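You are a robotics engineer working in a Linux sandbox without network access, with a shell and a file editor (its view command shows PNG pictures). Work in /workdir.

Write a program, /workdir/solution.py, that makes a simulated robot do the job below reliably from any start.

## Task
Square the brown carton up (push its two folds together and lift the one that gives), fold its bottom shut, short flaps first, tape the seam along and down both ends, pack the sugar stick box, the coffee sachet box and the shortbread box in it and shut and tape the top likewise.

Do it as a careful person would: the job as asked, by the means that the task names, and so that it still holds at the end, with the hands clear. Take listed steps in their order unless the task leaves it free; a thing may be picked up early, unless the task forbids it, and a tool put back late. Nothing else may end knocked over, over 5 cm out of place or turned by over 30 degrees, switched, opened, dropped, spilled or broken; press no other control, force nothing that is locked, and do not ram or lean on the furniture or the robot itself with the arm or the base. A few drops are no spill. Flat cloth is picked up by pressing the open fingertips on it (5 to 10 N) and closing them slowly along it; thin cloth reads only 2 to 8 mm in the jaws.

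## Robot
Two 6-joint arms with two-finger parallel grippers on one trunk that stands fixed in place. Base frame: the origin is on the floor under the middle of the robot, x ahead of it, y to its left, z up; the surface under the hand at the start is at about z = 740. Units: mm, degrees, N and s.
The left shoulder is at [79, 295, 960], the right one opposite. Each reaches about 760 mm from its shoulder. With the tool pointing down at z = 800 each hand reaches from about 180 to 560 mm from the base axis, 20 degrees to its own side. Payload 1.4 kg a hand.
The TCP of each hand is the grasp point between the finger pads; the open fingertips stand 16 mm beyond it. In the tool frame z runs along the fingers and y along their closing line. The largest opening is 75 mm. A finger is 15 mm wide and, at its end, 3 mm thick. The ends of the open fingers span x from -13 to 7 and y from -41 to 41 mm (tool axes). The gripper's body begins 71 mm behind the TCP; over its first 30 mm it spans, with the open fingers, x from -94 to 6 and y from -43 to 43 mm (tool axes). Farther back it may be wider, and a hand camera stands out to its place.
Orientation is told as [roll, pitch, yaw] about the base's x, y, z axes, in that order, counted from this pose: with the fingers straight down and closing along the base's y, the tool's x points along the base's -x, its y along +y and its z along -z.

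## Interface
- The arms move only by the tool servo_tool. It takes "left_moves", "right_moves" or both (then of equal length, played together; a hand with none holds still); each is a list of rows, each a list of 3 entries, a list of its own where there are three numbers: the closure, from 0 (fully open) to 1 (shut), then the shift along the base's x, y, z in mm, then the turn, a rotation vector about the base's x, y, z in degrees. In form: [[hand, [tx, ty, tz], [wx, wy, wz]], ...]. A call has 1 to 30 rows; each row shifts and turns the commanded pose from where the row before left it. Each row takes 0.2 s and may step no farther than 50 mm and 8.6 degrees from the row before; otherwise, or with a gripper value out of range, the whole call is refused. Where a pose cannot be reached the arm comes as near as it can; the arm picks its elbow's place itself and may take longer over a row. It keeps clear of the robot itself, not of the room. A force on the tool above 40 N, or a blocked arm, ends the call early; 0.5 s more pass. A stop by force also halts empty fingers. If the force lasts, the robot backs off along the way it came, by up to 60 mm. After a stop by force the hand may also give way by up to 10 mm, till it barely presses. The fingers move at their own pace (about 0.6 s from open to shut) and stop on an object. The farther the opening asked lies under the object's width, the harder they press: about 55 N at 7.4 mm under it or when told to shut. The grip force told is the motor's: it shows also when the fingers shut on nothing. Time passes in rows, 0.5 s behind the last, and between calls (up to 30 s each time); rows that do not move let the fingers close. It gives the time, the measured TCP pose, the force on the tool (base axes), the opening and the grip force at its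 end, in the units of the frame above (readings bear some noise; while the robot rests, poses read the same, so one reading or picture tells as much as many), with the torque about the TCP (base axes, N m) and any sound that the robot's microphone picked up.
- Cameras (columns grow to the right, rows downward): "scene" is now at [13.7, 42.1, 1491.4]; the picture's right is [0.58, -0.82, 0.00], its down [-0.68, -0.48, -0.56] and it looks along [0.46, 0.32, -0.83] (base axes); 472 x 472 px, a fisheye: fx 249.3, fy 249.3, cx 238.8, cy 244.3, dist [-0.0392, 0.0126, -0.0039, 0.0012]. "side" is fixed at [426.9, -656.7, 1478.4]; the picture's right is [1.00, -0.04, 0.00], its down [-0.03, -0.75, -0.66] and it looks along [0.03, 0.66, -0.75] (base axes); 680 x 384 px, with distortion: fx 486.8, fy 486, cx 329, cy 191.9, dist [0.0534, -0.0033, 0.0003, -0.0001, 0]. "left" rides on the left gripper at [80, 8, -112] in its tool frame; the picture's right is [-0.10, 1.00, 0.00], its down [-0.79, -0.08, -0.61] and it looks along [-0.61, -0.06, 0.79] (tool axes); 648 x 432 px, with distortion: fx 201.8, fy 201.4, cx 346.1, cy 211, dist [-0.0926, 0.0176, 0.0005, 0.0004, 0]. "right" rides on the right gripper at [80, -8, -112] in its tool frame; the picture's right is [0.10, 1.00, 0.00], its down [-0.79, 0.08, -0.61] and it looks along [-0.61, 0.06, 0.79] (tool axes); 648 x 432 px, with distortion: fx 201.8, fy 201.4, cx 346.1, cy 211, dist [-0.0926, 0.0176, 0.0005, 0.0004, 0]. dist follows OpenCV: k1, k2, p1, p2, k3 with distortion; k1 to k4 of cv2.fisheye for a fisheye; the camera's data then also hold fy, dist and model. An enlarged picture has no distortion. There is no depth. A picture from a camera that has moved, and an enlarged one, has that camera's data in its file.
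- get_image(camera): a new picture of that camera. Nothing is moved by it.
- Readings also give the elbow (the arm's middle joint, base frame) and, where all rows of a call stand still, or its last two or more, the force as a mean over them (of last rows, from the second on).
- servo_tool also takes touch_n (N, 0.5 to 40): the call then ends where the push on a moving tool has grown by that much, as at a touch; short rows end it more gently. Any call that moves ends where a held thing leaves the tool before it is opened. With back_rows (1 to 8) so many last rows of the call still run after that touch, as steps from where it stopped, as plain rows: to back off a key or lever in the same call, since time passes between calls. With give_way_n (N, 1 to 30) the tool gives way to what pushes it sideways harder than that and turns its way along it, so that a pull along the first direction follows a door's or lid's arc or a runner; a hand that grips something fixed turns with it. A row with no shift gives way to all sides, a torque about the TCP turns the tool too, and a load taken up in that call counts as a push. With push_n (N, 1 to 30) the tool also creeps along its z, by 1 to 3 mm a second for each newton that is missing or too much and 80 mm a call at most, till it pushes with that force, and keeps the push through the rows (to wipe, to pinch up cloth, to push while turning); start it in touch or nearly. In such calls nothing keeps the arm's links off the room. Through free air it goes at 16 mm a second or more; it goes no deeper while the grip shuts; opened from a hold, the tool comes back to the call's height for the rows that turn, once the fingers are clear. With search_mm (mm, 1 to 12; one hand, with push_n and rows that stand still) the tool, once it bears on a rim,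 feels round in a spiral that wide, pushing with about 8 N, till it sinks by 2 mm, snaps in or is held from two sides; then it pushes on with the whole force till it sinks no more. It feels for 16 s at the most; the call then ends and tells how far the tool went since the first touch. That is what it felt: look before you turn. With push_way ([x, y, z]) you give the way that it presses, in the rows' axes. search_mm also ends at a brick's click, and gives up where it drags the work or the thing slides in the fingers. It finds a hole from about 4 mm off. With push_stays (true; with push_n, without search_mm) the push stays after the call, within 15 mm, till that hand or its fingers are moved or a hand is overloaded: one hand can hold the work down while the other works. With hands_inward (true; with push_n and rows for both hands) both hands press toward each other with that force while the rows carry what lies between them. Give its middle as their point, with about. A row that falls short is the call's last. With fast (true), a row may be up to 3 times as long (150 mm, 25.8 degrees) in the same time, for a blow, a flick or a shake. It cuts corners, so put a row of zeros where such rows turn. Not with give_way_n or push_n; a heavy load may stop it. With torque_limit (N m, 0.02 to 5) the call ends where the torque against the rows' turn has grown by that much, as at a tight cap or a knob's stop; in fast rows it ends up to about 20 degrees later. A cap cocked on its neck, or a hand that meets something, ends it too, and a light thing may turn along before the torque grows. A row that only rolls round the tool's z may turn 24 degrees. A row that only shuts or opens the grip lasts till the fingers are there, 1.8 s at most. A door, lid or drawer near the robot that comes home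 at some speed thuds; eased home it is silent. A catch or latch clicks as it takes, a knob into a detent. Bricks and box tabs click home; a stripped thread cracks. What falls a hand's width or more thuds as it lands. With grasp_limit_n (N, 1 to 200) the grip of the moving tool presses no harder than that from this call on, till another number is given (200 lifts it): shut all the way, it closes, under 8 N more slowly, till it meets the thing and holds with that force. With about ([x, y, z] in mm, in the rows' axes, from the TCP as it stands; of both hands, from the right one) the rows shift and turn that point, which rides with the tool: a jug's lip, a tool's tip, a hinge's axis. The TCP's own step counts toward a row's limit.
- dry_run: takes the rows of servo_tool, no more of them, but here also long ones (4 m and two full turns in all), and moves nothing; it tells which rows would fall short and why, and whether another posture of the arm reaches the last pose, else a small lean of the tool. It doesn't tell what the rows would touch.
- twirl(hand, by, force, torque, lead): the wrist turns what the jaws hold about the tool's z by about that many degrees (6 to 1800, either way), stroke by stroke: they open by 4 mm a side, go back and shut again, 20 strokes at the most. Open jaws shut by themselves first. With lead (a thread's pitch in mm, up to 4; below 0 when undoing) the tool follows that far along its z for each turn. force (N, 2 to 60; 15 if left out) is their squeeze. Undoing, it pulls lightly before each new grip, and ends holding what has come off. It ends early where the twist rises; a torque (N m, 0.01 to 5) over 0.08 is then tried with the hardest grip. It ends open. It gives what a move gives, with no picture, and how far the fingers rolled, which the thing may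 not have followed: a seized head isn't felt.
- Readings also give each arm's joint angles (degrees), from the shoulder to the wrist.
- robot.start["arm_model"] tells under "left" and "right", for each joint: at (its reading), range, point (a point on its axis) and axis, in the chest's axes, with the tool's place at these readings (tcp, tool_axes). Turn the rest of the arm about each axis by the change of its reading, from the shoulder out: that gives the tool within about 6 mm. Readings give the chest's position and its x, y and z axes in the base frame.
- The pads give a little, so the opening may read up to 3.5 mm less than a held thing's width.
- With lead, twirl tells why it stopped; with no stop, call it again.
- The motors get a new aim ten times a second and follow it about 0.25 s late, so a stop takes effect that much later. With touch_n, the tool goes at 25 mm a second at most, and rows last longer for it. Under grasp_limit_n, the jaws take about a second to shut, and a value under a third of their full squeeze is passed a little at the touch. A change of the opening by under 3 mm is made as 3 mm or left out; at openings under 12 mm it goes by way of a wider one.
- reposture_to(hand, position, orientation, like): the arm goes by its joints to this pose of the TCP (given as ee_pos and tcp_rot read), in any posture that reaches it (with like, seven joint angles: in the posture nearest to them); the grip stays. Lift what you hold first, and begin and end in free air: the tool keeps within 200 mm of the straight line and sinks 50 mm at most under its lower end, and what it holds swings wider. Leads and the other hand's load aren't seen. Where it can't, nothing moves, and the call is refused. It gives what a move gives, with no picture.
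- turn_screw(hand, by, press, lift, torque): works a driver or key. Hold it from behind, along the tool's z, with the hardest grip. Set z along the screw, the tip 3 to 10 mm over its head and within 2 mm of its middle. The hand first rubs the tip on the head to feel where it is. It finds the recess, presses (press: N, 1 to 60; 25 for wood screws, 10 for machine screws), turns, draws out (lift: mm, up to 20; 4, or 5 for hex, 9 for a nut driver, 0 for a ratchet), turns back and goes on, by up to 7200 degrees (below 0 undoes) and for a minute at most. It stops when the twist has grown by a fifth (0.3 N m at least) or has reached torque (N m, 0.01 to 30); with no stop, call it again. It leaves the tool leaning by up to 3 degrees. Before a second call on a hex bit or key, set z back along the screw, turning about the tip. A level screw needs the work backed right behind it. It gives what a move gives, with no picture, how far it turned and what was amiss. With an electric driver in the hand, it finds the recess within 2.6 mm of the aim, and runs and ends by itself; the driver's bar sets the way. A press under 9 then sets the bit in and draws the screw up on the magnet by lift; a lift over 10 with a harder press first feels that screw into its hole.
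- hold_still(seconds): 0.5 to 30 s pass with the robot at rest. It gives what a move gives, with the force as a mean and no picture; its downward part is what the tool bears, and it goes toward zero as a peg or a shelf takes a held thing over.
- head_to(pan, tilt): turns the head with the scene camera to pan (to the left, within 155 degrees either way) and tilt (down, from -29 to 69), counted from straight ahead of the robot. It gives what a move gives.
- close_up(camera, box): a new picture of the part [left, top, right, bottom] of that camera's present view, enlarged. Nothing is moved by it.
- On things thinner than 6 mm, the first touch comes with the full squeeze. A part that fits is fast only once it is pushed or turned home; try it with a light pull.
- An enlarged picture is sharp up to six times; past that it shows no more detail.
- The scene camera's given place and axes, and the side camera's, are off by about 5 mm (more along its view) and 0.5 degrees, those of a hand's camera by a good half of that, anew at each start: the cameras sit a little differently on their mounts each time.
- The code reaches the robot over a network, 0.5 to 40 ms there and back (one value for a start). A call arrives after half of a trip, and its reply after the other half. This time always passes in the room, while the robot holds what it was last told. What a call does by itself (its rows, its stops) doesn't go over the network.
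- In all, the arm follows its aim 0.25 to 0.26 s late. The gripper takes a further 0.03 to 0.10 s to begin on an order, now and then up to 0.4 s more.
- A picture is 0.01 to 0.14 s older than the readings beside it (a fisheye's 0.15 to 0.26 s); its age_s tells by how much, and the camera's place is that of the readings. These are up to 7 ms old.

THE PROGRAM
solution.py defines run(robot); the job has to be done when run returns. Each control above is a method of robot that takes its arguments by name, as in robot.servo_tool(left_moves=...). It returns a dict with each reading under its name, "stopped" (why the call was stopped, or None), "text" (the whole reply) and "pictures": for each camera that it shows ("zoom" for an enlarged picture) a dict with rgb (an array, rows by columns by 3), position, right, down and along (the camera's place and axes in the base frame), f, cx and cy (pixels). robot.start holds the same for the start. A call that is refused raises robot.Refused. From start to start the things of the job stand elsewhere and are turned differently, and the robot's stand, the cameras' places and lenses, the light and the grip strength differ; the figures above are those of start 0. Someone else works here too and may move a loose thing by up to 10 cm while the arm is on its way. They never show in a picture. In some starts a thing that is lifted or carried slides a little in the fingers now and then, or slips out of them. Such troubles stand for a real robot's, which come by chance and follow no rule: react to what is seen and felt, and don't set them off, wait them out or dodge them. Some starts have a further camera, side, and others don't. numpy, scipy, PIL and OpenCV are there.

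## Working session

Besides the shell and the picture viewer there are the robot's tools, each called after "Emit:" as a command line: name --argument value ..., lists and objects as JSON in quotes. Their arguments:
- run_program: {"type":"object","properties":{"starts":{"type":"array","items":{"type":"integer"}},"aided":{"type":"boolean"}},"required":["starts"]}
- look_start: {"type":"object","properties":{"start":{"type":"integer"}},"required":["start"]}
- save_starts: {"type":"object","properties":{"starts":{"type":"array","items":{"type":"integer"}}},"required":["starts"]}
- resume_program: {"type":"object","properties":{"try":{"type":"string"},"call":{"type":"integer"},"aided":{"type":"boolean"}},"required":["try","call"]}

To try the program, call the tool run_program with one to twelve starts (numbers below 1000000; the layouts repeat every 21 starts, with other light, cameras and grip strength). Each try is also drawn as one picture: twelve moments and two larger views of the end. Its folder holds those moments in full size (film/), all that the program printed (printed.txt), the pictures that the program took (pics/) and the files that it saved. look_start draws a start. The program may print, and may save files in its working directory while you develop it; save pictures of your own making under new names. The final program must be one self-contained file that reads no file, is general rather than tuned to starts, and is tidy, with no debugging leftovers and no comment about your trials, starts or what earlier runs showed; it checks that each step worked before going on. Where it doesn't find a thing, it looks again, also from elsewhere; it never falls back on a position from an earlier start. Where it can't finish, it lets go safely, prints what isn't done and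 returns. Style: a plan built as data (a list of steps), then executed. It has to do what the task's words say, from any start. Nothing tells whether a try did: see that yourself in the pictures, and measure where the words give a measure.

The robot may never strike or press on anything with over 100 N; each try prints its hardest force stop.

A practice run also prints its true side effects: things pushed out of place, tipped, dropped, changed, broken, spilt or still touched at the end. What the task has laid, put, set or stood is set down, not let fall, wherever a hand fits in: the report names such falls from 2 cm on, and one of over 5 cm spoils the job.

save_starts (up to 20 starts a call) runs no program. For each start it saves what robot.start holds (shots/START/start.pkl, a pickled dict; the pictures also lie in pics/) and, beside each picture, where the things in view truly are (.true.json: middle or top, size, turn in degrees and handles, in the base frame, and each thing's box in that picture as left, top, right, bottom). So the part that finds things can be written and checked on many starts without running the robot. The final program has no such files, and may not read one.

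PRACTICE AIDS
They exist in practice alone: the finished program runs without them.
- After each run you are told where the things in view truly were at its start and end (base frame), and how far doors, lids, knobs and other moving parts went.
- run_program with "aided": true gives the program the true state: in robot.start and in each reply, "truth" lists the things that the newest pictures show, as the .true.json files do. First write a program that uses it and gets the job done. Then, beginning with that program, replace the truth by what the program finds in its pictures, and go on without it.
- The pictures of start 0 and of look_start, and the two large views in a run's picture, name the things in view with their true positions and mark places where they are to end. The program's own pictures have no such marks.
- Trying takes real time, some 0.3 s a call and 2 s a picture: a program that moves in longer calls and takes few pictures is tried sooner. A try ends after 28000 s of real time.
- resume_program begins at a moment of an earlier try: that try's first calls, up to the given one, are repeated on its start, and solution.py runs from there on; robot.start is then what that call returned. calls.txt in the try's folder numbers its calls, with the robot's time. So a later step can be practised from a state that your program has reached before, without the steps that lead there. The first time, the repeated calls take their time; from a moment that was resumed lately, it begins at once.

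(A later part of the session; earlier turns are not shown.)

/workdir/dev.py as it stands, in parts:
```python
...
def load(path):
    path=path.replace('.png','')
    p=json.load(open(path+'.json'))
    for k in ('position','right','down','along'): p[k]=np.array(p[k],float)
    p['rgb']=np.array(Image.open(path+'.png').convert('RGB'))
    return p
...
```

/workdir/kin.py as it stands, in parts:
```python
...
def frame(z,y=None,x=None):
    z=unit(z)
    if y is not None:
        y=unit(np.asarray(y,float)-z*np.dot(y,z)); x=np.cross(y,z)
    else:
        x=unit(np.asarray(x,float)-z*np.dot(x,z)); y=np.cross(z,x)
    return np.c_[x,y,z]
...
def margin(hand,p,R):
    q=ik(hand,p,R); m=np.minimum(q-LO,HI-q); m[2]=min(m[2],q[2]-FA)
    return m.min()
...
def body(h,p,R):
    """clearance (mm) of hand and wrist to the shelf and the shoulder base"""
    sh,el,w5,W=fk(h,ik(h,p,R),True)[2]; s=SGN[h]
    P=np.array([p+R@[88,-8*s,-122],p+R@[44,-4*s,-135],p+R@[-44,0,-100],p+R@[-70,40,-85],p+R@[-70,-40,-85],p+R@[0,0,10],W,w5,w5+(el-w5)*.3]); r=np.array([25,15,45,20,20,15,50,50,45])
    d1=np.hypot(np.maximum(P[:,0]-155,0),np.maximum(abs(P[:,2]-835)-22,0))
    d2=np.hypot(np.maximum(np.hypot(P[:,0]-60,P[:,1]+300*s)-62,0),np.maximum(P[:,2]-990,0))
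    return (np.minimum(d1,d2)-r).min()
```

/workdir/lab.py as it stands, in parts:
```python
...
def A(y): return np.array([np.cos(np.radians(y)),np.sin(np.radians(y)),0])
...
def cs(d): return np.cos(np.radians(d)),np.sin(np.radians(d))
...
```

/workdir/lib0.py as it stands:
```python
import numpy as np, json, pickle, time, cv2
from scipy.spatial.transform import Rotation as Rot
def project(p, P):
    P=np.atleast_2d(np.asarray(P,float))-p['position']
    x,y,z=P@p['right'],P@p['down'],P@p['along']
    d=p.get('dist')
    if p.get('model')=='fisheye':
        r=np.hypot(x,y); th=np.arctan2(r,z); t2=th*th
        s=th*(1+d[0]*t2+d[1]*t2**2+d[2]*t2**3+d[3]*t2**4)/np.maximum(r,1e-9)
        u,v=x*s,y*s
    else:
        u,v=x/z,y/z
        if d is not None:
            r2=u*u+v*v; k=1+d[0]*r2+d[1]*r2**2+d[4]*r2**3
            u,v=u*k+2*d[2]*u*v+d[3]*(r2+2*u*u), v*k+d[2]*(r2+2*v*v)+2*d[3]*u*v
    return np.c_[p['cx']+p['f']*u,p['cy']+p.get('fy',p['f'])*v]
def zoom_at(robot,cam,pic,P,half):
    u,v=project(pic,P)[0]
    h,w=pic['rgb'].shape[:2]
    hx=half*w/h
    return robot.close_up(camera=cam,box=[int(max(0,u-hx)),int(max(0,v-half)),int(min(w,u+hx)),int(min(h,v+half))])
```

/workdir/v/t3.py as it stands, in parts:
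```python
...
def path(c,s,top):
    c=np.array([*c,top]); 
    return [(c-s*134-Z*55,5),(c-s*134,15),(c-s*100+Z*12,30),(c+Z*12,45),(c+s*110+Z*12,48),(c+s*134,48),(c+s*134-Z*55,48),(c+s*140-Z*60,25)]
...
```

```bash
cd /workdir; cat kin.py; cat bot.py; cat lab.py
```

```text
import numpy as np
from scipy.spatial.transform import Rotation as Rot
R0=np.diag([-1.,1,-1]); T0=np.array([[0,0,1.],[0,1,0],[-1,0,0]])
X,Y,Z=np.eye(3)
SGN={'left':-1,'right':1}
LO=np.array([-148,-88,2,-88,2,-118.]); HI=np.array([173,118,175,88,178,118.])
def rot(axis,deg):
    a=np.asarray(axis,float); x,y,z=a/np.linalg.norm(a); t=np.radians(deg); c,s=np.cos(t),np.sin(t); C=1-c
    return np.array([[c+x*x*C,x*y*C-z*s,x*z*C+y*s],[y*x*C+z*s,c+y*y*C,y*z*C-x*s],[z*x*C-y*s,z*y*C+x*s,c+z*z*C]])
def rpy2R(e): return Rot.from_euler('xyz',e,degrees=True).as_matrix()@R0
def R2rpy(R): return Rot.from_matrix(R@R0).as_euler('xyz',degrees=True)
def unit(v): v=np.asarray(v,float); return v/np.linalg.norm(v)
def frame(z,y=None,x=None):
    z=unit(z)
    if y is not None:
        y=unit(np.asarray(y,float)-z*np.dot(y,z)); x=np.cross(y,z)
    else:
        x=unit(np.asarray(x,float)-z*np.dot(x,z)); y=np.cross(z,x)
    return np.c_[x,y,z]
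def fk(hand,q,full=False):
    s=SGN[hand]; R=rot(Z,s*q[0]); b=np.array([60,-300.*s,960]); sh=b+R@[20,0,0]
    R=R@rot(Y,q[1]); el=sh+R@[0,0,264]
    R=R@rot(Y,q[2]-90); w5=el+R@[245,0,60]
    R=R@rot(Y,q[3]); W=w5+R@[74,0,0]
    R=R@rot(Z,-s*(q[4]-90))@rot(X,s*q[5])@T0
    p=W+R@[44,0,166.3]
    return (p,R,np.array([sh,el,w5,W])) if full else (p,R)
FL=np.hypot(245,60); FA=np.degrees(np.arctan2(60,245))
def ik(hand,p,R):
    s=SGN[hand]; W=np.asarray(p,float)-R@[44,0,166.3]-[60,-300.*s,960]
    a=np.degrees(np.arctan2(W[1],W[0])); M=rot(Z,-a)@R@T0.T
    b=np.degrees(np.arcsin(np.clip(M[1,0],-1,1))); pit=np.degrees(np.arctan2(-M[2,0],M[0,0]))
    if pit<-120: pit+=360
    c=np.degrees(np.arctan2(-M[1,2],M[1,1]))
    r=np.hypot(W[0],W[1])-20-74*np.cos(np.radians(pit)); h=W[2]+74*np.sin(np.radians(pit))
    D=np.hypot(r,h); cs=(D*D-264**2-FL**2)/(2*264*FL)
    if cs>1: return np.array([s*a,90,FA-(D-264-FL),0,90-s*b,s*c])-[0,0,FA,0,0,0]
    e=np.degrees(np.arccos(max(cs,-1)))
    q2=np.degrees(np.arctan2(r,h)-np.arctan2(FL*np.sin(np.radians(e)),264+FL*cs)); q4=e+FA
    return np.array([s*a,q2,q4,pit+90-q2-q4,90-s*b,s*c])
def margin(hand,p,R):
    q=ik(hand,p,R); m=np.minimum(q-LO,HI-q); m[2]=min(m[2],q[2]-FA)
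    return m.min()
def q6(r,hand): 
    q=r[hand+'_joint angles']; return np.array(q[:2]+q[3:])
KJ=np.array([80,80,80,15,12,10.])
def jac(h,q):
    p,R=fk(h,q); J=np.zeros((6,6))
    for i in range(6):
        d=np.zeros(6); d[i]=1e-3; p2,R2=fk(h,q+d)
        J[:3,i]=(p2-p)/1000/np.radians(1e-3); J[3:,i]=Rot.from_matrix(R2@R.T).as_rotvec()/np.radians(1e-3)
    return J
def ff(h,p,R,F,o=(0,0,16),M=(0,0,0)):
    """command that leaves the tool at (p,R) while it exerts F at tool point o"""
    assert margin(h,p,R)>0,('ik',h,p,ik(h,p,R))
    q=ik(h,p,R); F=np.asarray(F,float); w=np.r_[F,np.cross(R@np.asarray(o,float)/1000,F)+M]
    return fk(h,q+np.degrees(jac(h,q).T@w/KJ))
def body(h,p,R):
    """clearance (mm) of hand and wrist to the shelf and the shoulder base"""
    sh,el,w5,W=fk(h,ik(h,p,R),True)[2]; s=SGN[h]
    P=np.array([p+R@[88,-8*s,-122],p+R@[44,-4*s,-135],p+R@[-44,0,-100],p+R@[-70,40,-85],p+R@[-70,-40,-85],p+R@[0,0,10],W,w5,w5+(el-w5)*.3]); r=np.array([25,15,45,20,20,15,50,50,45])
    d1=np.hypot(np.maximum(P[:,0]-155,0),np.maximum(abs(P[:,2]-835)-22,0))
    d2=np.hypot(np.maximum(np.hypot(P[:,0]-60,P[:,1]+300*s)-62,0),np.maximum(P[:,2]-990,0))
    return (np.minimum(d1,d2)-r).min()
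from kin import *
from lib0 import project
import json, pickle
np.set_printoptions(precision=1,suppress=True,linewidth=200)
H=('left','right')
def rv(A,B): return Rot.from_matrix(B@A.T).as_rotvec(degrees=True)
def rvm(w): return Rot.from_rotvec(w,degrees=True).as_matrix()
class Bot:
    def __init__(s,robot):
        s.robot=robot; s.r=robot.start; s.T={}; s.n=0; s.pics=dict(robot.start.get('pictures',{})); s.note(s.r)
        s.cmd={}; s.log={}; s.raw=[]
        for h in H: s.sync(h); s.cmd[h][2]=0. if s.r[h+'_grip_width']>70 else 1.
    def resume(s,run,n):
        L=pickle.load(open(f'/workdir/runs/{run}/cmdlog.pkl','rb')); s.cmd=L[max(k for k in L if k<=n)]; s.n=n; s.log={k:v for k,v in L.items() if k<=n}
    def keep(s):
        s.log[s.n]={h:list(c) for h,c in s.cmd.items()}; pickle.dump(s.log,open('cmdlog.pkl','wb'))
    def sync(s,h):
        g=s.cmd[h][2] if h in s.cmd else 0.
        s.cmd[h]=[*s.pose(h),g]
    def pose(s,h): return np.array(s.r[h+'_ee_pos']),rpy2R(s.r[h+'_tcp_rot'])
    def F(s,h): return np.array(s.r[h+'_wrist_force'])
    def note(s,r):
        if 'left_ee_pos' in r: s.r=r
        for t in r.get('truth',[]): s.T[t['name'].replace('brown carton ','')]=dict(t,n=s.n)
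        s.pics.update(r.get('pictures',{}))
        return r
    def call(s,name,**k):
        s.n+=1
        return s.note(getattr(s.robot,name)(**k))
    def jump(s,h,p,R,like=None):
        k={} if like is None else {'like':like}
        r=s.call('reposture_to',hand=h,position=[float(x) for x in p],orientation=[float(x) for x in R2rpy(R)],**k)
        s.cmd[h][:2]=np.array(p,float),R; s.keep()
        return r
    def go(s,left=None,right=None,step=25,turn=6,tag='',**k):
        """left/right: list of waypoints (p,R,g); None entries keep the former value"""
        W={h:w for h,w in zip(H,(left,right)) if w is not None}
        W={h:([w] if isinstance(w,tuple) else w) for h,w in W.items()}
        n=max(len(w) for w in W.values()); rows={h:[] for h in W}; track={h:[] for h in W}
        cur={h:list(s.cmd[h]) for h in W}
        for i in range(n):
            nxt={}
            for h in W:
                w=tuple(W[h][min(i,len(W[h])-1)])+(None,None)
                nxt[h]=[cur[h][j] if w[j] is None else w[j] for j in range(3)]; nxt[h][0]=np.asarray(nxt[h][0],float)
            m=int(max(1,max(np.ceil(max(np.linalg.norm(nxt[h][0]-cur[h][0])/step,np.linalg.norm(rv(cur[h][1],nxt[h][1]))/turn)-1e-6) for h in W)))
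            for h in W:
                d=(nxt[h][0]-cur[h][0])/m; w=rv(cur[h][1],nxt[h][1])/m
                for j in range(1,m+1):
                    rows[h].append([float(nxt[h][2]),d.tolist(),w.tolist()]); track[h].append([cur[h][0]+d*j,rvm(w*j)@cur[h][1],nxt[h][2]])
                cur[h]=nxt[h]
        N=len(next(iter(rows.values())))
        for h in W:
            mg=[margin(h,t[0],t[1]) for t in track[h]]
            bd=min(body(h,t[0],t[1]) for t in track[h])
            if bd<3: print('!! body',tag,h,round(bd))
            if min(mg)<1: print('!! margin',tag,h,round(min(mg),1),int(np.argmin(mg)),N,ik(h,*track[h][int(np.argmin(mg))][:2]))
        for a in range(0,N,30):
            r=s.call('servo_tool',**{h+'_moves':rows[h][a:a+30] for h in W},**k)
            for h in W: s.cmd[h]=list(track[h][min(a+30,N)-1])
            if r['stopped'] or 'out of reach' in r['text']:
                print('!!',tag,r['stopped'],[l[:200] for l in r['text'].split('\n') if 'out of reach' in l])
                for h in W: s.sync(h)
                break
        if not r['stopped'] and 'out of reach' not in r['text']:
            for h in W: s.raw.append((h,s.cmd[h][0],s.cmd[h][1],q6(r,h),s.F(h),np.array(r[h+'_moment'])))
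            pickle.dump(s.raw,open('raw.pkl','wb'))
        s.keep(); s.show(tag,list(W))
        return r
    def show(s,tag,hands=H):
        r=s.r
        ex=[l for l in r['text'].split('\n') if l.split(':')[0] not in ('time_s','chest position','chest axes','head pan, tilt') and not l.startswith(('left_','right_')) and 'allow a turn' not in l]
        print(f'#{s.n} t={r["time_s"]}',tag,' | '.join(f'{h[0]} p{s.pose(h)[0]} e{s.pose(h)[0]-s.cmd[h][0]} er{rv(s.cmd[h][1],s.pose(h)[1])} F{s.F(h)} w{r[h+"_grip_width"]}' for h in hands),(r['stopped'] or '')[:90],*[e for e in ex if e!=r['stopped']])
    def pic(s,cam): return s.call('get_image',camera=cam)['pictures'][cam]
    def zoom(s,cam,P,half):
        pic=s.pics[cam]
        u,v=project(pic,P)[0]; h,w=pic['rgb'].shape[:2]; hx=half*w/h
        u=np.clip(u,hx,w-hx); v=np.clip(v,half,h-half)
        return s.call('close_up',camera=cam,box=[int(u-hx),int(v-half),int(u+hx),int(v+half)])['pictures']['zoom']
    def angles(s):
        c=s.T.get('brown carton',{})
        print('   truth',c.get('centre'),c.get('yaw'),c.get('tilt'),'' if c.get('n')==s.n else 'OLD',' '.join(''.join(w[0] for w in k.split()[:-1])+('W' if 'wall' in k else '')+'='+str(t['now']) for k,t in sorted(s.T.items()) if 'now' in t and t['n']==s.n and abs(t['now'])>.5))

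def at(P,R,o=(0,0,16)): return np.asarray(P,float)-R@np.array(o,float)
CAMP={'left':np.array([80,8,-112.]),'right':np.array([80,-8,-112.])}
CAMR={'left':np.c_[[-.10,1,0],[-.79,-.08,-.61],[-.61,-.06,.79]],'right':np.c_[[.10,1,0],[-.79,.08,-.61],[-.61,.06,.79]]}
import warnings; warnings.simplefilter('ignore')
from bot import *
from srch import ori,touch,rate,best
from geo import carton,check
def A(y): return np.array([np.cos(np.radians(y)),np.sin(np.radians(y)),0])
def yaw(a): return np.degrees(np.arctan2(a[1],a[0]))
def cs(d): return np.cos(np.radians(d)),np.sin(np.radians(d))
def lerp(x,xs,ys): return [np.interp(x,xs,y) for y in np.array(ys,float).T]
class Lab(Bot):
    def show(s,*a): pass
    def pose3(s):
        g=lambda k:np.array(s.T[k]['centre']); a=unit(g('right wall')-g('left wall')); n=g('back wall')-g('brown carton'); n=unit(n-a*(n@a))
        return (g('right wall')+g('left wall')+g('back wall')+g('brown carton'))/4,np.c_[a,np.cross(n,a),n]
    def st(s,tag):
        C,B=s.pose3(); fl=' '.join(''.join(w[0] for w in k.split()[:-1])+('W' if 'wall' in k else '')+'='+str(round(t['now']))+('' if t['n']==s.n else '?') for k,t in sorted(s.T.items()) if 'now' in t and abs(t['now'])>1.5 and k not in ('back wall','right wall'))
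        print(s.n,tag,C.round(),'yaw %.0f'%yaw(B[:,0]),'az %.0f tz %.0f'%(np.degrees(np.arcsin(B[2,0])),np.degrees(np.arcsin(B[2,1]))),fl,*[f'e{h[0]}{(s.pose(h)[0]-s.cmd[h][0]).round()}' for h in H])
def sq(h,C,a,half,mu,tau,sg=1):
    t=np.cross(Z,a); n=a*(1 if h=='left' else -1); x=np.radians(mu); m=-Z*np.cos(x)+t*np.sin(x); k=np.radians(tau)
    R=frame(n*np.cos(k)+m*np.sin(k),x=m*sg); return at(C-n*half,R),R
def turn(b,c1,y1,zs,d=-1,mu0=45,tau=20,RR=None,F=8):
    C0,B=b.pose3(); y0=yaw(B[:,0]); a=A(y0)
    def P(k,f,off=0):
        C=np.r_[C0[:2]*(1-k)+np.array(c1)*k,np.interp(k,np.linspace(0,1,len(zs)+1),[C0[2],*zs])]; y=y0+(y1-y0)*k; a=A(y)
        p,R=sq('left',C,a,123.5+off,mu0+d*90*k,tau); R2=ori(*RR) if RR else ori(min(y+170,85),55,0)
        return (*ff('left',p,R,a*f),0),(*ff('right',at(C+a*(125+off),R2),R2,-a*f),1)
    def go(L,**k): b.go(left=[l for l,r in L],right=[r for l,r in L],**k)
    l,r=P(0,0,45); b.go(left=[(l[0]+Z*60,l[1],0),l],right=[(b.cmd['right'][0]+a*60,),(r[0]+Z*60,r[1],1),r],step=35,turn=8); b.st('beside')
    go([P(0,0,4),P(0,F)],step=8); b.st('squeezed')
    go([P(k,F) for k in np.linspace(0,.5,7)],step=12,turn=4); b.st('half'); 
    go([P(k,F) for k in np.linspace(.5,1,7)],step=12,turn=4); b.st('turned')
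    go([P(1,0),P(1,0,40)],step=8); b.st('let go')
```

```bash
cd /workdir; cat srch.py; cat geo.py; cat gun.py; cat solution.py; cat v/erect025.py; cat last.sh
```

```text
from geo import *
from bot import at,rv
def ori(hd,tl,ro): return rot(Z,hd)@rot(Y,-tl)@R0@rot(Z,ro)
_H={}
def cloud(h,w):
    if (h,w) not in _H:
        P=hand(h,np.array([5000.,0,0]),np.eye(3),w); P={k:v-[5000,0,0] for k,v in P.items()}
        tip=np.r_[P['f+tip'],P['f-tip']]; rest=np.concatenate([v for k,v in P.items() if 'tip' not in k])
        _H[h,w]=tip,rest,np.clip((16-rest[:,2])/90,.15,1)
    return _H[h,w]
def sd(P,world):
    out=np.full(len(P),1e3)
    for c,R,h in world.values():
        d=abs((P-c)@R)-h; out=np.minimum(out,np.linalg.norm(np.maximum(d,0),axis=1)+np.minimum(d.max(1),0))
    return out
def armpts(h,p,R):
    sh,el,w5,W=fk(h,ik(h,p,R),True)[2]
    return np.array([p+R@[-44,0,-115],p+R@[0,0,-30],p+R@[88,0,-122],W,w5,*[w5+(el-w5)*k for k in (.25,.5,.75,1)],(sh+el)/2]),np.array([55,30,22,45,45,40,40,40,45,45])
def rate(h,p,R,w,world,other=None,cap=25):
    m=margin(h,p,R)
    if m<0: return m-30
    m=min(m,body(h,p,R))
    if m<0: return m-20
    tip,rest,k=cloud(h,w); world={**TABLE,**world}
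    m=min(m,(sd(p+rest@R.T,world)/k).min()); A,r=armpts(h,p,R); m=min(m,(sd(A[3:],world)-r[3:]).min())
    if other is not None:
        B,r2=armpts('left' if h=='right' else 'right',*other); m=min(m,(np.linalg.norm(A[:,None]-B,axis=2)-r[:,None]-r2).min())
    return min(m,cap)
def touch(h,Q,n,R,w=0):
    """tip centre over Q, backed off along -n till the tip only touches"""
    tip=cloud(h,w)[0]; p=at(Q,R,(0,0,13)); return p-n*((p+tip[tip[:,2]>9]@R.T-Q)@n).max()
def best(h,items,hds,tls,ros,w=0,other=None,pen=.12):
    """items: list of (Q,n,world) -> smooth orientation path"""
    G=[(a,b,c) for a in hds for b in tls for c in ros]; Rs=np.array([ori(*g) for g in G])
    D=np.degrees(np.arccos(np.clip((np.einsum('aij,bij->ab',Rs,Rs)-1)/2,-1,1)))
    S=np.array([[rate(h,touch(h,Q,n,R,w),R,w,W,other) for R in Rs] for Q,n,W in items]); C=np.exp(-np.clip(S,-40,40)/6)*30
    acc=C[0]; bk=[]
    for c in C[1:]:
        M=acc[:,None]+(D*pen)**2; bk.append(M.argmin(0)); acc=M.min(0)+c
    i=[acc.argmin()]
    for b in bk[::-1]: i.append(b[i[-1]])
    i=i[::-1]; return [(G[j],round(S[k,j])) for k,j in enumerate(i)]
from kin import *
import cv2
def _seg(a,b,n): return np.linspace(a,b,n)
def hand(h,p,R,w=0.):
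    """dict part -> points (base frame)"""
    s=SGN[h]; P={}
    for nm,sg in (('f+',1),('f-',-1)):
        pts=[]
        for z in np.linspace(16,-65,15):
            k=(16-z)/81; x0,x1=-8-86*k,7-k; th=3+22*k
            for x in np.linspace(x0,x1,7): pts.append([x,sg*w/2,z])
            for x,tt in ((x0,3+6*k),(x1,3+6*k),(x0*.7+x1*.3,th),(x0*.3+x1*.7,th)): pts.append([x,sg*(w/2+tt),z])
        pts=np.array(pts); P[nm+'tip']=pts[pts[:,2]>-2]; P[nm]=pts[pts[:,2]<=-2]
    P['rail']=np.array([[x,y,z] for x in np.linspace(-94,6,6) for y in np.linspace(-43,43,5) for z in (-71,-101)])
    an=np.linspace(0,2*np.pi,12,endpoint=False)
    P['body']=np.array([[-44+30*np.cos(a),30*np.sin(a),z] for a in an for z in (-115,-135,-155)])
    P['cam']=np.r_[[[88+x,-8*s+y,-122+z] for x in (-13,13) for y in (-13,13) for z in (-13,13)],_seg([-14,0,-138],[75,-8*s,-125],6)]
    P={k:p+v@R.T for k,v in P.items()}
    if margin(h,p,R)>-15:
        sh,el,w5,W=fk(h,ik(h,p,R),True)[2]
        S=np.array([[x,y,z] for x in (-1,0,1) for y in (-1,0,1) for z in (-1,0,1) if x or y or z]); S=S/np.linalg.norm(S,axis=1)[:,None]
        P['wrist']=np.r_[W+42*S,w5+42*S,(W+w5)/2+42*S]; P['fore']=np.concatenate([w5+(el-w5)*k+35*S for k in (.2,.4,.6,.8,1)])
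    return P
def box(c,R,size): return (np.asarray(c,float),np.asarray(R,float),np.asarray(size,float)/2)
def carton(c,B,al=90,fl={}):
    """c: centre of front wall's outer face; B columns a,t,n (n from front wall into tube); fl: lb,rb,fb,bb,lt,.. degrees"""
    a,t,n=B.T; x=np.radians(al); d=a*np.cos(x)+n*np.sin(x); e=n*np.cos(x)-a*np.sin(x); o=c+n*3.5; out={}
    W={'f':(o,a,-n,240,51),'b':(o+170*d,a,n,240,51),'l':(o-120*a+85*d,d,e,170,47),'r':(o+120*a+85*d,d,-e,170,47)}
    for k,(m,u,nn,L,hh) in W.items():
        out[k+'W']=box(m+nn*1.75,np.c_[u,t,nn],(L,101 if hh>50 else 94,3.5))
        for q,sg in (('b',-1),('t',1)):
            f=np.radians(fl.get(k+q,0)); v=sg*t*np.cos(f)-nn*np.sin(f); w=nn*np.cos(f)+sg*t*np.sin(f)
            out[k+q]=box(m+sg*t*hh+v*43+w*1.75,np.c_[u,v,w],(L-6,86,3.5))
    return out
def sdist(P,bx):
    c,R,h=bx; d=abs((P-c)@R)-h
    return (np.linalg.norm(np.maximum(d,0),axis=1)+np.minimum(d.max(1),0)).min()
TABLE={'table':box([600,0,700],np.eye(3),(760,1600,80))}
def near(H,world,lim=8):
    out=[(round(sdist(P,bx)),k,n) for k,P in H.items() for n,bx in world.items()]
    return ' '.join(f'{k}/{n}:{d}' for d,k,n in sorted(out) if d<lim)
def handgap(A,Bb):
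    from scipy.spatial import cKDTree
    return cKDTree(np.concatenate(list(A.values()))).query(np.concatenate(list(Bb.values())))[0].min()
def check(tag,world,lim=8,**hs):
    Hs={h:hand(h,*v) for h,v in hs.items()}
    print(tag,*[f'| {h[0]} m{margin(h,*hs[h][:2]):.0f} b{body(h,*hs[h][:2]):.0f} '+near(H,{**TABLE,**world},lim) for h,H in Hs.items()],f'| gap {handgap(*Hs.values()):.0f}' if len(Hs)>1 else '')
    return Hs
def draw(frames,path='v/a.png',sc=.55):
    ims=[]
    for world,Hs in frames:
        col=[]
        for (u,v,o) in ((-Y,X,(-500,150)),(-Y,Z,(-500,700)),(X,Z,(50,700))):
            im=np.full((int(560*sc),int(1000*sc),3),255,np.uint8); f=lambda P:np.c_[(P@u-o[0])*sc,im.shape[0]-(P@v-o[1])*sc].astype(np.int32)
            for n,(c,R,h) in world.items():
                C=np.array([c+R@(h*[x,y,z]) for x in (-1,1) for y in (-1,1) for z in (-1,1)]); cv2.polylines(im,[cv2.convexHull(f(C))],True,(30,90,160),1)
            for h,H in Hs.items():
                for k,P in H.items():
                    if k!='fore': cv2.polylines(im,[cv2.convexHull(f(P))],True,(200,0,0) if h=='left' else (0,130,0),1)
            if v is Z: cv2.line(im,(0,int(im.shape[0]-40*sc)),(im.shape[1],int(im.shape[0]-40*sc)),(0,0,0))
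            col.append(im)
        ims.append(np.hstack(col))
    cv2.imwrite(path,np.vstack(ims))
from bot import *
RG=rot(Y,-40)@frame(-Z,x=-X)      # tool axes in gun frame (u,v,w)
GP=np.array([-42,-19,1.])         # TCP in gun frame
ROL=np.array([141.5,-50.5,1.])
def gunR(s,psi):
    """s draw direction; psi = lean of u from down toward -s"""
    x=np.radians(psi); u=-Z*np.cos(x)-s*np.sin(x); v=-s*np.cos(x)+Z*np.sin(x)
    return np.c_[u,v,np.cross(u,v)]
def gpose(P,s,psi):
    G=gunR(s,psi); return np.asarray(P,float)+G@(GP-ROL),G@RG
def roller(p,R):
    G=R@RG.T; return p+G@(ROL-GP),G
import sys; sys.path.insert(0,'/workdir')
from lab import *
def run(robot):
    b=Lab(robot); b.resume('038_start1',37)
    C0=np.array([466,-18,828.]); y0=-87; c1=(430,-110); y1=-70; zs=[892,915,912,876]
    def P(k,f,off=0,dz=0):
        C=np.r_[C0[:2]*(1-k)+np.array(c1)*k,dz+np.interp(k,np.linspace(0,1,len(zs)+1),[C0[2],*zs])]; y=y0+(y1-y0)*k; a=A(y)
        p,R=sq('left',C,a,123.5+off,45-90*k,20); R2=ori(min(y+170,85),55,0)
        return (*ff('left',p,R,a*f),0),(*ff('right',at(C+a*(125+off),R2),R2,-a*f),1)
    def go(L,**k): b.go(left=[l for l,r in L],right=[r for l,r in L],**k)
    b.pic('side'); b.zoom('side',C0+[0,120,0],60); b.pic('left'); b.pic('right')
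    for dz in (8,16,30):
        go([P(0,8,0,dz)],step=8); b.st(f'lift {dz}'); print('     ',b.pose('left')[0],b.pose('right')[0],b.F('left'),b.F('right'))
    for k in (.08,.16,.24,.32):
        go([P(k,8,0,30*(1-k*3))],step=8); b.st(f'k {k}'); print('     ',b.pose('left')[0],b.pose('right')[0],b.F('left'),b.F('right'))
import sys,warnings; sys.path.insert(0,'/workdir'); warnings.simplefilter('ignore')
from bot import *
def run(robot):
    b=Bot(robot); b.call('head_to',pan=-10,tilt=52); b.pic('scene')
    T=b.T['brown carton']; c=np.array(T['centre']); c[2]=740; y=np.radians(T['yaw']); a=np.array([np.cos(y),np.sin(y),0]); t=np.cross(Z,a)
    RL=rot(t,-32)@rot(a,0)@frame(-Z,y=-a); RR=rot(t,-4)@frame(-Z,y=-a)
    print(RL[:,2],RR[:,2])
    oL=(0,-3,16); oR=(0,5,6)
    Lf=c-a*120; Rf=c+a*290
    pl=at(Lf+Z*3.2,RL,oL); pr=at(Rf+Z*12,RR,oR)
    b.go(left=[(pl-a*12+Z*120,RL,1),(pl-a*12+Z*12,)],right=[(pr+a*15+Z*120,RR,1),(pr+a*15+Z*12,)],step=40,turn=8)
    b.go(left=ff('left',pl-a*12,RL,-Z*4),right=(pr+a*15,),step=8)
    b.go(left=ff('left',pl+a*4,RL,-Z*3+a*3),step=8); b.angles()
    b.go(left=ff('left',pl+a*4,RL,-Z*14+a*3),step=8); b.angles()
    pl=b.pose('left')[0]
    for f,dz in ((5,0),(12,10),(16,12),(20,14),(24,16),(28,18),(28,30)):
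        b.go(left=ff('left',pl,RL,-Z*14+a*f*.7),right=[ff('right',pr+Z*dz,RR,-a*f,oR),(None,),(None,)],step=10,tag=f'f{f} dz{dz}'); b.angles()
        print('      tilt L',rv(RL,b.pose('left')[1])@t,'R',rv(RR,b.pose('right')[1])@t,'dR',(b.pose('right')[0]-pr)@np.c_[a,t,Z],'dL',(b.pose('left')[0]-pl)@np.c_[a,t,Z])
#!/bin/bash
# last.sh cols scale pattern [slice]  -> montage of newest run's pictures
R=${RUN:-$(ls -d runs/* | sort -t/ -k2 -V | tail -1)}
F=$(ls $R/pics/*$3*.png | grep -v /000_ | sed -n "${4:-1,\$}p")
python3 mont.py v/a.png $1 $2 $F
```

View /workdir/start0/pics/000_side.png

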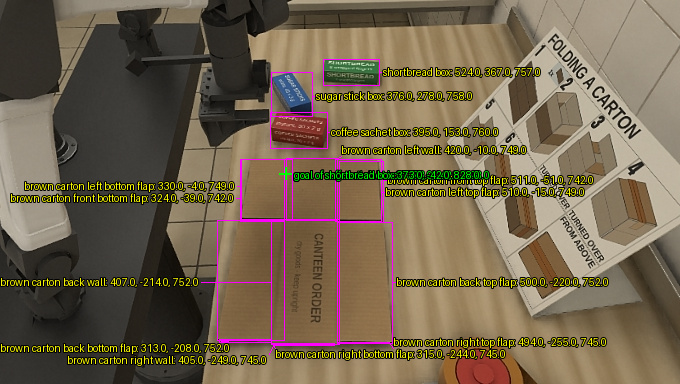

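```bash
cd /workdir; cat > v/t7.py <<'E'
import sys; sys.path.insert(0,'/workdir')
from lab import *
import glob,json
L=[]
for i in range(21):
    T={}
    for f in glob.glob(f'shots/{i}/pics/*.true.json'):
        d=json.load(open(f))
        for t in (d if isinstance(d,list) else d.get('things',d.get('truth'))): T[t['name']]=t
    c=T['brown carton']; L.append((np.array(c['centre'][:2]),c['yaw']))
    print(i,c['centre'],c['yaw'],{k[:6]:(v.get('centre') or v.get('top')) for k,v in T.items() if 'carton ' not in k and k!='brown carton'})
pickle.dump(L,open('v/lay.pkl','wb'))
def grip(C,B,u,g,fl):
    a,t,n=B.T; c,s=cs(g); R=frame(t*c+a*s,y=n*fl); return C+a*u-t*112+n*87,R
def Bof(y,th):
    a=A(y); return rot(a,-th)@np.c_[a,np.cross(Z,a),Z]
print(Bof(-90,90))
for h in H:
  for fl in (1,-1):
    for g in (-60,-45,-30,0,30,45,60):
        m=[min(margin(h,*grip(np.r_[c,828],Bof(y,0),-np.sign(g)*30,g,fl)),body(h,*grip(np.r_[c,828],Bof(y,0),-np.sign(g)*30,g,fl))) for c,y in L]
        e=[margin(h,*grip(np.array([440,-150,877.]),Bof(y,90),-np.sign(g)*30,g,fl)) for y in (-90,-75,-60,-45)]
        print(h,fl,g,np.round(m).astype(int),np.round(e))
E
python3 v/t7.py
```

```text
0 [418.0, -45.0, 742.0] -94.0 {'sugar ': [376.0, 278.0, 758.0], 'coffee': [395.0, 153.0, 760.0], 'shortb': [524.0, 367.0, 757.0]}
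1 [471.0, -60.0, 742.0] -88.0 {'sugar ': [330.0, 179.0, 758.0], 'coffee': [462.0, 197.0, 760.0], 'shortb': [582.0, 190.0, 757.0]}
2 [339.0, -45.0, 742.0] -90.0 {'sugar ': [318.0, 294.0, 758.0], 'coffee': [410.0, 192.0, 760.0], 'shortb': [564.0, 231.0, 757.0]}
3 [495.0, -15.0, 742.0] -90.0 {'sugar ': [438.0, 166.0, 758.0], 'coffee': [497.0, 315.0, 760.0], 'shortb': [648.0, 229.0, 757.0]}
4 [493.0, -203.0, 742.0] -102.0 {'sugar ': [353.0, 84.0, 758.0], 'coffee': [551.0, 236.0, 760.0], 'shortb': [474.0, 52.0, 757.0]}
5 [473.0, -170.0, 742.0] -81.0 {'sugar ': [483.0, 202.0, 758.0], 'coffee': [754.0, 114.0, 760.0], 'shortb': [615.0, 42.0, 757.0]}Traceback (most recent call last):
  File "/workdir/v/t7.py", line 10, in <module>
    c=T['brown carton']; L.append((np.array(c['centre'][:2]),c['yaw']))
      ~^^^^^^^^^^^^^^^^
KeyError: 'brown carton'
```

```bash
cd /workdir; cat dev.py; ls shots/6/pics; python3 -c "
import json,glob
for f in glob.glob('shots/6/pics/*.true.json'):
    d=json.load(open(f)); print(f,[ (t['name'],t.get('centre'),t.get('yaw')) for t in (d if isinstance(d,list) else list(d.values())[0])])
"
```

```text
import json, numpy as np, cv2
from PIL import Image
from lib0 import project
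def load(path):
    path=path.replace('.png','')
    p=json.load(open(path+'.json'))
    for k in ('position','right','down','along'): p[k]=np.array(p[k],float)
    p['rgb']=np.array(Image.open(path+'.png').convert('RGB'))
    return p
def ortho(p,o,u,v,ur,vr,res=0.5):
    us=np.arange(ur[0],ur[1],res); vs=np.arange(vr[1],vr[0],-res)
    U,V=np.meshgrid(us,vs)
    P=np.asarray(o,float)+U[...,None]*np.asarray(u,float)+V[...,None]*np.asarray(v,float)
    q=project(p,P.reshape(-1,3)).astype(np.float32).reshape(*U.shape,2)
    return cv2.remap(p['rgb'],q[...,0],q[...,1],cv2.INTER_CUBIC)
def grid(im,ur,vr,res,step=20):
    im=im.copy(); ov=im.copy()
    for a in range(int(np.ceil(ur[0]/step))*step,int(ur[1]),step):
        x=int((a-ur[0])/res); cv2.line(ov,(x,0),(x,im.shape[0]),(0,255,255),1); cv2.putText(im,str(a),(x+1,10),0,0.33,(0,0,255));cv2.putText(ov,str(a),(x+1,10),0,0.33,(0,0,255))
    for a in range(int(np.ceil(vr[0]/step))*step,int(vr[1]),step):
        y=int((vr[1]-a)/res); cv2.line(ov,(0,y),(im.shape[1],y),(0,255,255),1); cv2.putText(im,str(a),(1,y-1),0,0.33,(0,0,255));cv2.putText(ov,str(a),(1,y-1),0,0.33,(0,0,255))
    return cv2.addWeighted(im,0.7,ov,0.3,0)
000_left.json
000_left.png
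000_left.true.json
000_right.json
000_right.png
000_right.true.json
000_scene.json
000_scene.png
000_scene.true.json
000_side.json
000_side.png
000_side.true.jsonTraceback (most recent call last):
  File "<string>", line 4, in <module>
    d=json.load(open(f)); print(f,[ (t['name'],t.get('centre'),t.get('yaw')) for t in (d if isinstance(d,list) else list(d.values())[0])])
                                                                                       ^^^^^^^^^^^^^^^^^^^^^^^^^^^^^^^^^^^^^^^^^^^^^^^^
TypeError: 'float' object is not iterable
```

```bash
cd /workdir; head -c 900 shots/6/pics/000_scene.true.json; echo; python3 - <<'E'
import json,glob
for i in range(21):
    T={}
    for f in glob.glob(f'shots/{i}/pics/*.true.json'):
        d=json.load(open(f))
        for t in d['things']: T[t['name']]=t
    print(i,[(k.replace('brown carton','bc'),v.get('centre'),v.get('yaw')) for k,v in T.items() if k in('brown carton','brown carton left wall') or 'brown' not in k])
E
```

```text
{"time_s": 0.0, "things": [{"name": "sugar stick box", "centre": [317.0, 215.0, 758.0], "size": [125.0, 52.0, 36.0], "yaw": -178.0, "tilt": 0, "foot_top_z": [740.0, 776.0], "box": [197, 289, 229, 331]}, {"name": "brown carton inside", "top": [455.0, 9.0, 828.0], "size": [228.0, 158.0], "yaw": -123.0}, {"name": "coffee sachet box", "centre": [440.0, 288.0, 760.0], "size": [115.0, 54.0, 40.0], "yaw": -81.0, "tilt": 0, "foot_top_z": [740.0, 780.0], "box": [194, 263, 226, 285]}, {"name": "shortbread box", "centre": [564.0, 182.0, 757.0], "size": [135.0, 50.0, 34.0], "yaw": 5.0, "tilt": 0, "foot_top_z": [740.0, 774.0], "box": [240, 239, 259, 274]}, {"name": "brown carton back bottom flap", "centre": [321.0, -106.0, 752.0], "handles": [[271.0, -120.0, 752.0]], "moves": "turns", "axis": [-0.55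, -0.84, 0.0], "pivot": [357.0, -130.0, 752.0], "now": 0.0, "shut_open": [90.0, 0.0], "box": [274, 302,
0 [('bc', [418.0, -45.0, 742.0], -94.0), ('sugar stick box', [376.0, 278.0, 758.0], -68.0), ('coffee sachet box', [395.0, 153.0, 760.0], -14.0), ('shortbread box', [524.0, 367.0, 757.0], -8.0), ('bc left wall', [420.0, -10.0, 749.0], None)]
1 [('bc', [471.0, -60.0, 742.0], -88.0), ('sugar stick box', [330.0, 179.0, 758.0], 31.0), ('coffee sachet box', [462.0, 197.0, 760.0], -97.0), ('shortbread box', [582.0, 190.0, 757.0], 12.0), ('bc left wall', [470.0, -25.0, 749.0], None)]
2 [('bc', [339.0, -45.0, 742.0], -90.0), ('sugar stick box', [318.0, 294.0, 758.0], 85.0), ('coffee sachet box', [410.0, 192.0, 760.0], -80.0), ('shortbread box', [564.0, 231.0, 757.0], -20.0), ('bc left wall', [339.0, -10.0, 749.0], None)]
3 [('bc', [495.0, -15.0, 742.0], -90.0), ('sugar stick box', [438.0, 166.0, 758.0], 31.0), ('coffee sachet box', [497.0, 315.0, 760.0], 73.0), ('shortbread box', [648.0, 229.0, 757.0], 134.0), ('bc left wall', [495.0, 20.0, 749.0], None)]
4 [('bc', [493.0, -203.0, 742.0], -102.0), ('sugar stick box', [353.0, 84.0, 758.0], -157.0), ('coffee sachet box', [551.0, 236.0, 760.0], 145.0), ('shortbread box', [474.0, 52.0, 757.0], -87.0), ('bc left wall', [500.0, -168.0, 749.0], None)]
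5 [('bc', [473.0, -170.0, 742.0], -81.0), ('sugar stick box', [483.0, 202.0, 758.0], -169.0), ('coffee sachet box', [754.0, 114.0, 760.0], 80.0), ('shortbread box', [615.0, 42.0, 757.0], 88.0), ('bc left wall', [468.0, -136.0, 749.0], None)]
6 [('sugar stick box', [317.0, 215.0, 758.0], -178.0), ('coffee sachet box', [440.0, 288.0, 760.0], -81.0), ('shortbread box', [564.0, 182.0, 757.0], 5.0), ('bc left wall', [512.0, 14.0, 749.0], None)]
7 [('bc', [467.0, -54.0, 742.0], -89.0), ('sugar stick box', [324.0, 317.0, 758.0], -13.0), ('coffee sachet box', [484.0, 147.0, 760.0], -59.0), ('shortbread box', [641.0, 289.0, 757.0], -82.0), ('bc left wall', [466.0, -19.0, 749.0], None)]
8 [('bc', [494.0, -222.0, 742.0], -95.0), ('sugar stick box', [482.0, 182.0, 758.0], 104.0), ('coffee sachet box', [521.0, 38.0, 760.0], 155.0), ('shortbread box', [616.0, 170.0, 757.0], 24.0), ('bc left wall', [497.0, -187.0, 749.0], None)]
9 [('bc', [349.0, -172.0, 742.0], -77.0), ('sugar stick box', [351.0, 130.0, 758.0], 121.0), ('coffee sachet box', [514.0, 32.0, 760.0], 95.0), ('shortbread box', [654.0, 10.0, 757.0], -157.0), ('bc left wall', [341.0, -138.0, 749.0], None)]
10 [('bc', [451.0, -59.0, 742.0], -104.0), ('sugar stick box', [338.0, 262.0, 758.0], 109.0), ('coffee sachet box', [448.0, 211.0, 760.0], -69.0), ('shortbread box', [539.0, 277.0, 757.0], -91.0), ('bc left wall', [460.0, -24.0, 749.0], None)]
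11 [('bc', [366.0, -137.0, 742.0], -88.0), ('sugar stick box', [342.0, 131.0, 758.0], -89.0), ('coffee sachet box', [489.0, 90.0, 760.0], -80.0), ('shortbread box', [533.0, 239.0, 757.0], -163.0), ('bc left wall', [364.0, -102.0, 749.0], None), ('red tape gun', [540.0, -490.0, 769.0], 9.0)]
12 [('sugar stick box', [373.0, 221.0, 758.0], -7.0), ('coffee sachet box', [495.0, 245.0, 760.0], -90.0), ('shortbread box', [629.0, 278.0, 757.0], 153.0), ('bc left wall', [495.0, 20.0, 749.0], None)]
13 [('bc', [395.0, -65.0, 742.0], -90.0), ('sugar stick box', [281.0, 173.0, 758.0], -131.0), ('coffee sachet box', [392.0, 293.0, 760.0], -173.0), ('shortbread box', [590.0, 183.0, 757.0], -11.0), ('bc left wall', [395.0, -30.0, 749.0], None)]
14 [('bc', [502.0, -170.0, 742.0], -94.0), ('sugar stick box', [718.0, -134.0, 758.0], -38.0), ('coffee sachet box', [550.0, 93.0, 760.0], -94.0), ('shortbread box', [672.0, 132.0, 757.0], 129.0), ('bc left wall', [505.0, -135.0, 749.0], None)]
15 [('bc', [445.0, -126.0, 742.0], -67.0), ('sugar stick box', [386.0, 101.0, 758.0], -63.0), ('coffee sachet box', [429.0, 273.0, 760.0], 167.0), ('shortbread box', [605.0, 224.0, 757.0], 104.0), ('bc left wall', [431.0, -94.0, 749.0], None)]
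16 [('bc', [457.0, -147.0, 742.0], -82.0), ('sugar stick box', [340.0, 111.0, 758.0], -135.0), ('coffee sachet box', [509.0, 90.0, 760.0], -84.0), ('shortbread box', [620.0, 212.0, 757.0], 19.0), ('bc left wall', [452.0, -112.0, 749.0], None)]
17 [('bc', [336.0, -73.0, 742.0], -89.0), ('sugar stick box', [271.0, 160.0, 758.0], -99.0), ('coffee sachet box', [377.0, 213.0, 760.0], 115.0), ('shortbread box', [530.0, 179.0, 757.0], -92.0), ('bc left wall', [335.0, -38.0, 749.0], None)]
18 [('bc', [371.0, -82.0, 742.0], -90.0), ('sugar stick box', [338.0, 159.0, 758.0], -99.0), ('coffee sachet box', [447.0, 171.0, 760.0], -47.0), ('shortbread box', [595.0, 96.0, 757.0], -176.0), ('bc left wall', [371.0, -47.0, 749.0], None)]
19 [('bc', [459.0, -134.0, 742.0], -69.0), ('sugar stick box', [308.0, 67.0, 758.0], 102.0), ('coffee sachet box', [484.0, 119.0, 760.0], -74.0), ('shortbread box', [437.0, 260.0, 757.0], -154.0), ('bc left wall', [447.0, -101.0, 749.0], None)]
20 [('bc', [491.0, -117.0, 742.0], -60.0), ('sugar stick box', [393.0, 172.0, 758.0], 87.0), ('coffee sachet box', [537.0, 129.0, 760.0], -106.0), ('shortbread box', [675.0, 168.0, 757.0], 174.0), ('bc left wall', [473.0, -86.0, 749.0], None)]
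```

```bash
cd /workdir; cat > v/t7.py <<'E'
import sys; sys.path.insert(0,'/workdir')
from lab import *
import glob,json
L=[]
for i in range(21):
    T={}
    for f in glob.glob(f'shots/{i}/pics/*.true.json'):
        for t in json.load(open(f))['things']: T[t['name']]=t
    c=T['brown carton inside']; L.append((np.array(c['top'][:2]),c['yaw']))
    w=T['brown carton left wall']['centre']; a=A(c['yaw']); L[-1]=(np.array(w[:2])+35*a[:2],c['yaw'])
pickle.dump(L,open('v/lay.pkl','wb'))
def grip(C,B,u,g,fl):
    a,t,n=B.T; c,s=cs(g); R=frame(t*c+a*s,y=n*fl); return C+a*u-t*112+n*87,R
def Bof(y,th):
    a=A(y); return rot(a,th)@np.c_[a,np.cross(Z,a),Z]
print(Bof(-90,-90))
for h in H:
  for fl in (1,-1):
    for g in (-60,-45,-30,0,30,45,60):
        m=[min(margin(h,*grip(np.r_[c,828],Bof(y,0),-np.sign(g)*30,g,fl)),body(h,*grip(np.r_[c,828],Bof(y,0),-np.sign(g)*30,g,fl))) for c,y in L]
        e=[margin(h,*grip(np.array([440,-150,877.]),Bof(y,-90),-np.sign(g)*30,g,fl)) for y in (-90,-75,-60,-45)]
        print(h,fl,g,np.round(m).astype(int),np.round(e))
E
python3 v/t7.py
```

```text
[[ 0.  0.  1.]
 [-1.  0.  0.]
 [ 0. -1.  0.]]
left 1 -60 [-115 -172 -108 -135 -256 -300  -56 -161 -303 -274  -98 -210 -135 -142 -262 -292 -268 -138 -151 -299 -325] [-343. -351. -347. -333.]
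left 1 -45 [ -83 -141  -83 -101 -220 -274   10 -129 -270 -257  -61 -186 -101 -114 -228 -274 -242 -114 -125 -280 -308] [-325. -332. -328. -314.]
left 1 -30 [ -46 -104  -52  -61 -179 -241    2  -92 -232 -232  -19 -154  -61  -79 -189 -248 -209  -83  -92 -252 -283] [-300. -304. -299. -284.]
left 1 0 [   7   10   -2    9   17    4  -14    9   19 -131    2   -1    9    6   20 -147    4  -50    2 -148 -183] [-210. -200. -185. -166.]
left 1 30 [-14  -3 -13 -10  13   9 -15  -5  20  -2 -15  -2 -10  -8  13   8   8  -6  -5   8  15] [-111.  -78.  -47.  -22.]
left 1 45 [-21  -8 -23 -14   9  11  -9 -11  15  -2 -18  -2 -14 -15   8   8   8 -15 -13   8  15] [-68. -24.  37.  53.]
left 1 60 [-24 -12 -32 -15   8   9  -2 -14  13  -2 -17  -7 -15 -21   6   8   4 -23 -19   9  16] [-22.  47.  67.  79.]
left -1 -60 [ -47 -105  -52  -62 -180 -242  -33  -93 -232 -232  -21 -155  -62  -80 -190 -249 -210  -84  -93 -253 -284] [-322. -326. -319. -304.]
left -1 -45 [ -63  -63  -15  -19 -136 -203   -5  -51 -190 -200  -50 -118  -19  -41 -147 -216 -171  -48  -54 -219 -252] [-293. -294. -285. -269.]
left -1 -30 [ -46  -18  -50  -50  -91 -160  -12  -63 -145 -162  -39  -76  -50  -58 -102 -177 -128  -63  -68 -179 -214] [-257. -253. -242. -225.]
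left -1 0 [ -8   2  -7  -4  17   5 -16   0  21 -45 -11   0  -4  -2  18 -60   5 -30   0 -61 -97] [-154. -132. -109.  -87.]
left -1 30 [-24 -12 -32 -15   8   9  -2 -14  13   5 -17  -7 -15 -21   6   8   4 -23 -19   9  16] [-56. -25. -41. -58.]
left -1 45 [-23 -11 -37 -12  10   7   5 -13  13   2 -11 -10 -12 -22   7   5   1 -28 -22   6  11] [-17. -28. -43. -58.]
left -1 60 [-16  -7 -34  -6  15   7   4  -8  16  -1  -4 -10  -6 -19  11   2   2 -27 -20   3   7] [-19. -35. -48. -59.]
right 1 -60 [-32 -14 -67  -9 -18  -6 -10 -16 -11 -18 -28 -50  -9 -39 -11 -28 -12 -77 -52 -29 -43] [   5.  -44.  -92. -129.]
right 1 -45 [ -43  -24  -94  -15  -30  -16   -8  -25  -21  -25  -34  -89  -15  -58  -21  -11  -22 -160  -84   -9    2] [   4.  -40.  -83. -116.]
right 1 -30 [ -46  -32  -91  -20  -43  -27   -2  -33  -34  -84  -32 -142  -20  -71  -32  -21  -36 -150 -106  -19   -5] [  -1.  -39.  -74. -101.]
right 1 0 [ -19  -23  -28   -9  -36  -55  -55  -21  -47 -112   -9  -91   -9  -32  -34  -58  -59  -40  -41  -51  -28] [-30. -42. -50. -53.]
right 1 30 [ -35  -29  -29  -42  -21  -30 -107  -31  -20   -2  -46  -11  -42  -26  -11  -46  -26  -23  -22  -41  -36] [-79. -63. -41. -15.]
right 1 45 [ -45  -39  -37  -56  -30  -14 -146  -41  -21   -3  -62  -19  -56  -35  -28  -30  -17  -31  -30  -27  -28] [-100.  -75.  -42.    0.]
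right 1 60 [ -58  -50  -47  -35  -39  -22 -180  -53  -29  -10  -43  -26  -35  -44  -37  -14  -25  -39  -39  -16  -17] [-119.  -89.  -46.    5.]
right -1 -60 [ -47  -32  -92  -20  -43  -27   -3  -32  -33   -2  -32 -143  -20  -71  -32  -12  -36 -150 -106  -13  -25] [  -1.  -52.  -93. -122.]
right -1 -45 [ -39  -34  -64  -19  -51  -41    4  -34  -47  -37  -25 -128  -19  -64  -41  -34  -53  -99  -91  -31  -14] [  -4.  -46.  -79. -102.]
right -1 -30 [ -27  -29  -39  -15  -46  -55   12  -28  -54 -112  -16 -150  -15  -44  -41  -51  -65  -58  -58  -46  -23] [-18. -44. -65. -80.]
right -1 0 [ -2  -6  -7   5 -15 -37 -77  -5 -26 -97   5 -32   5 -10 -16 -54 -33 -14 -14 -47 -37] [-53. -49. -40. -28.]
right -1 30 [ -58  -49  -46  -34  -38   -9 -179  -52   -2  -10  -42  -26  -34  -44    0  -18   -6  -38  -39  -16  -18] [-98. -70. -34.   2.]
right -1 45 [ -33  -14  -57  -74  -49  -30 -206  -22  -37  -17  -76  -33  -74  -55  -47   -8  -33  -46  -47   -7   -8] [-112.  -78.  -34.    8.]
right -1 60 [ -62  -50  -21 -109  -64  -38 -225  -57  -47  -23 -104  -39 -109  -20  -62  -30  -41  -55  -57  -32    0] [-125.  -87.  -37.   10.]
```

```bash
cd /workdir; cat > v/t8.py <<'E'
import sys; sys.path.insert(0,'/workdir')
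from lab import *
L=pickle.load(open('v/lay.pkl','rb'))
def Bof(y,th):
    a=A(y); return rot(a,-th)@np.c_[a,np.cross(Z,a),Z]
def tool(y,th,g,fl):
    a,t,n=Bof(y,th).T; c,s=cs(g); return frame(t*c+a*s,y=n*fl)
def tip(c,y,th):
    B0=Bof(y,0); B=Bof(y,th); E=np.r_[c,740]+137*B0[:,1]; return E+B@[0,-137,88.5],B
for h in ('left',):
  for fl in (1,-1):
    for g in (15,30,45):
      for th0 in (30,45):
        m=[]
        for c,y in L:
            R=tool(y,th0,g,fl); mm=[]
            for th in (0,th0):
                C,B=tip(c,y,th); p=C+B@[-20,-112,87]; mm+=[margin(h,p,R),body(h,p,R)]
            m.append(min(mm))
        e=[margin(h,np.array([440,-150,887.])+Bof(y,90)@[-20,-112,87],tool(y,90,g,fl)) for y in (-90,-75,-60,-45)]
        print(h,fl,g,th0,np.round(m).astype(int),np.round(e))
E
python3 v/t8.py
```

```text
left 1 15 30 [ 42  45  33  46  33  21  28  45 -22  28  37  33  46  38  37  24  36  32  36  19 -36] [-162. -141. -118.  -97.]
left 1 15 45 [  51   26   48   35 -102  -81   29   32 -119  -31   40   28   35   49  -88  -48  -54   47   47  -59  -74] [-162. -141. -118.  -97.]
left 1 30 30 [30 43 31 35 47 47 23 41 40 32 29 43 35 37 50 34 47 39 40 36 32] [-121.  -89.  -60.  -36.]
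left 1 30 45 [ 39  50  38  45 -72 -33  22  50 -82  45  40  56  45  45 -53  34  18  46  48  22 -15] [-121.  -89.  -60.  -36.]
left 1 45 30 [21 34 18 28 45 55 14 31 49 42 24 43 28 26 48 44 55 26 28 48 42] [-77. -35.  27.  46.]
left 1 45 45 [ 29  41  25  36 -50  32 -14  39 -53  53  34  48  36  32 -26  55  48  31  34  55  51] [-77. -35.  27.  46.]
left -1 15 30 [ -2  -4 -25   4   5 -21  34  -3  -3 -54  12 -26   4 -13  -1 -50 -20 -29 -19 -43 -54] [-105.  -70.  -41.  -58.]
left -1 15 45 [-10 -12 -31  -3 -63 -30  19 -11 -69 -55   7 -33  -3 -21 -41 -53 -29 -35 -26 -47 -56] [-105.  -70.  -41.  -58.]
left -1 30 30 [  6   4  -8  10   9  -8  38   5   3 -28  16 -10  10  -1   5 -26  -7 -11  -5 -21 -29] [-64. -25. -41. -58.]
left -1 30 45 [ -2  -5 -17   3 -49 -19 -26  -4 -47 -39  12 -21   3 -11 -22 -37 -18 -21 -15 -33 -40] [-64. -25. -41. -58.]
left -1 45 30 [ 10   8   1  13  11  -1  26   8   6 -12  18  -2  13   4   8 -11   0  -1   2  -9 -13] [-25. -29. -44. -58.]
left -1 45 45 [  2  -1  -9   6 -46 -13 -53   0 -37 -27  15 -14   6  -5 -14 -25 -12 -13  -8 -23 -28] [-25. -29. -44. -58.]
```

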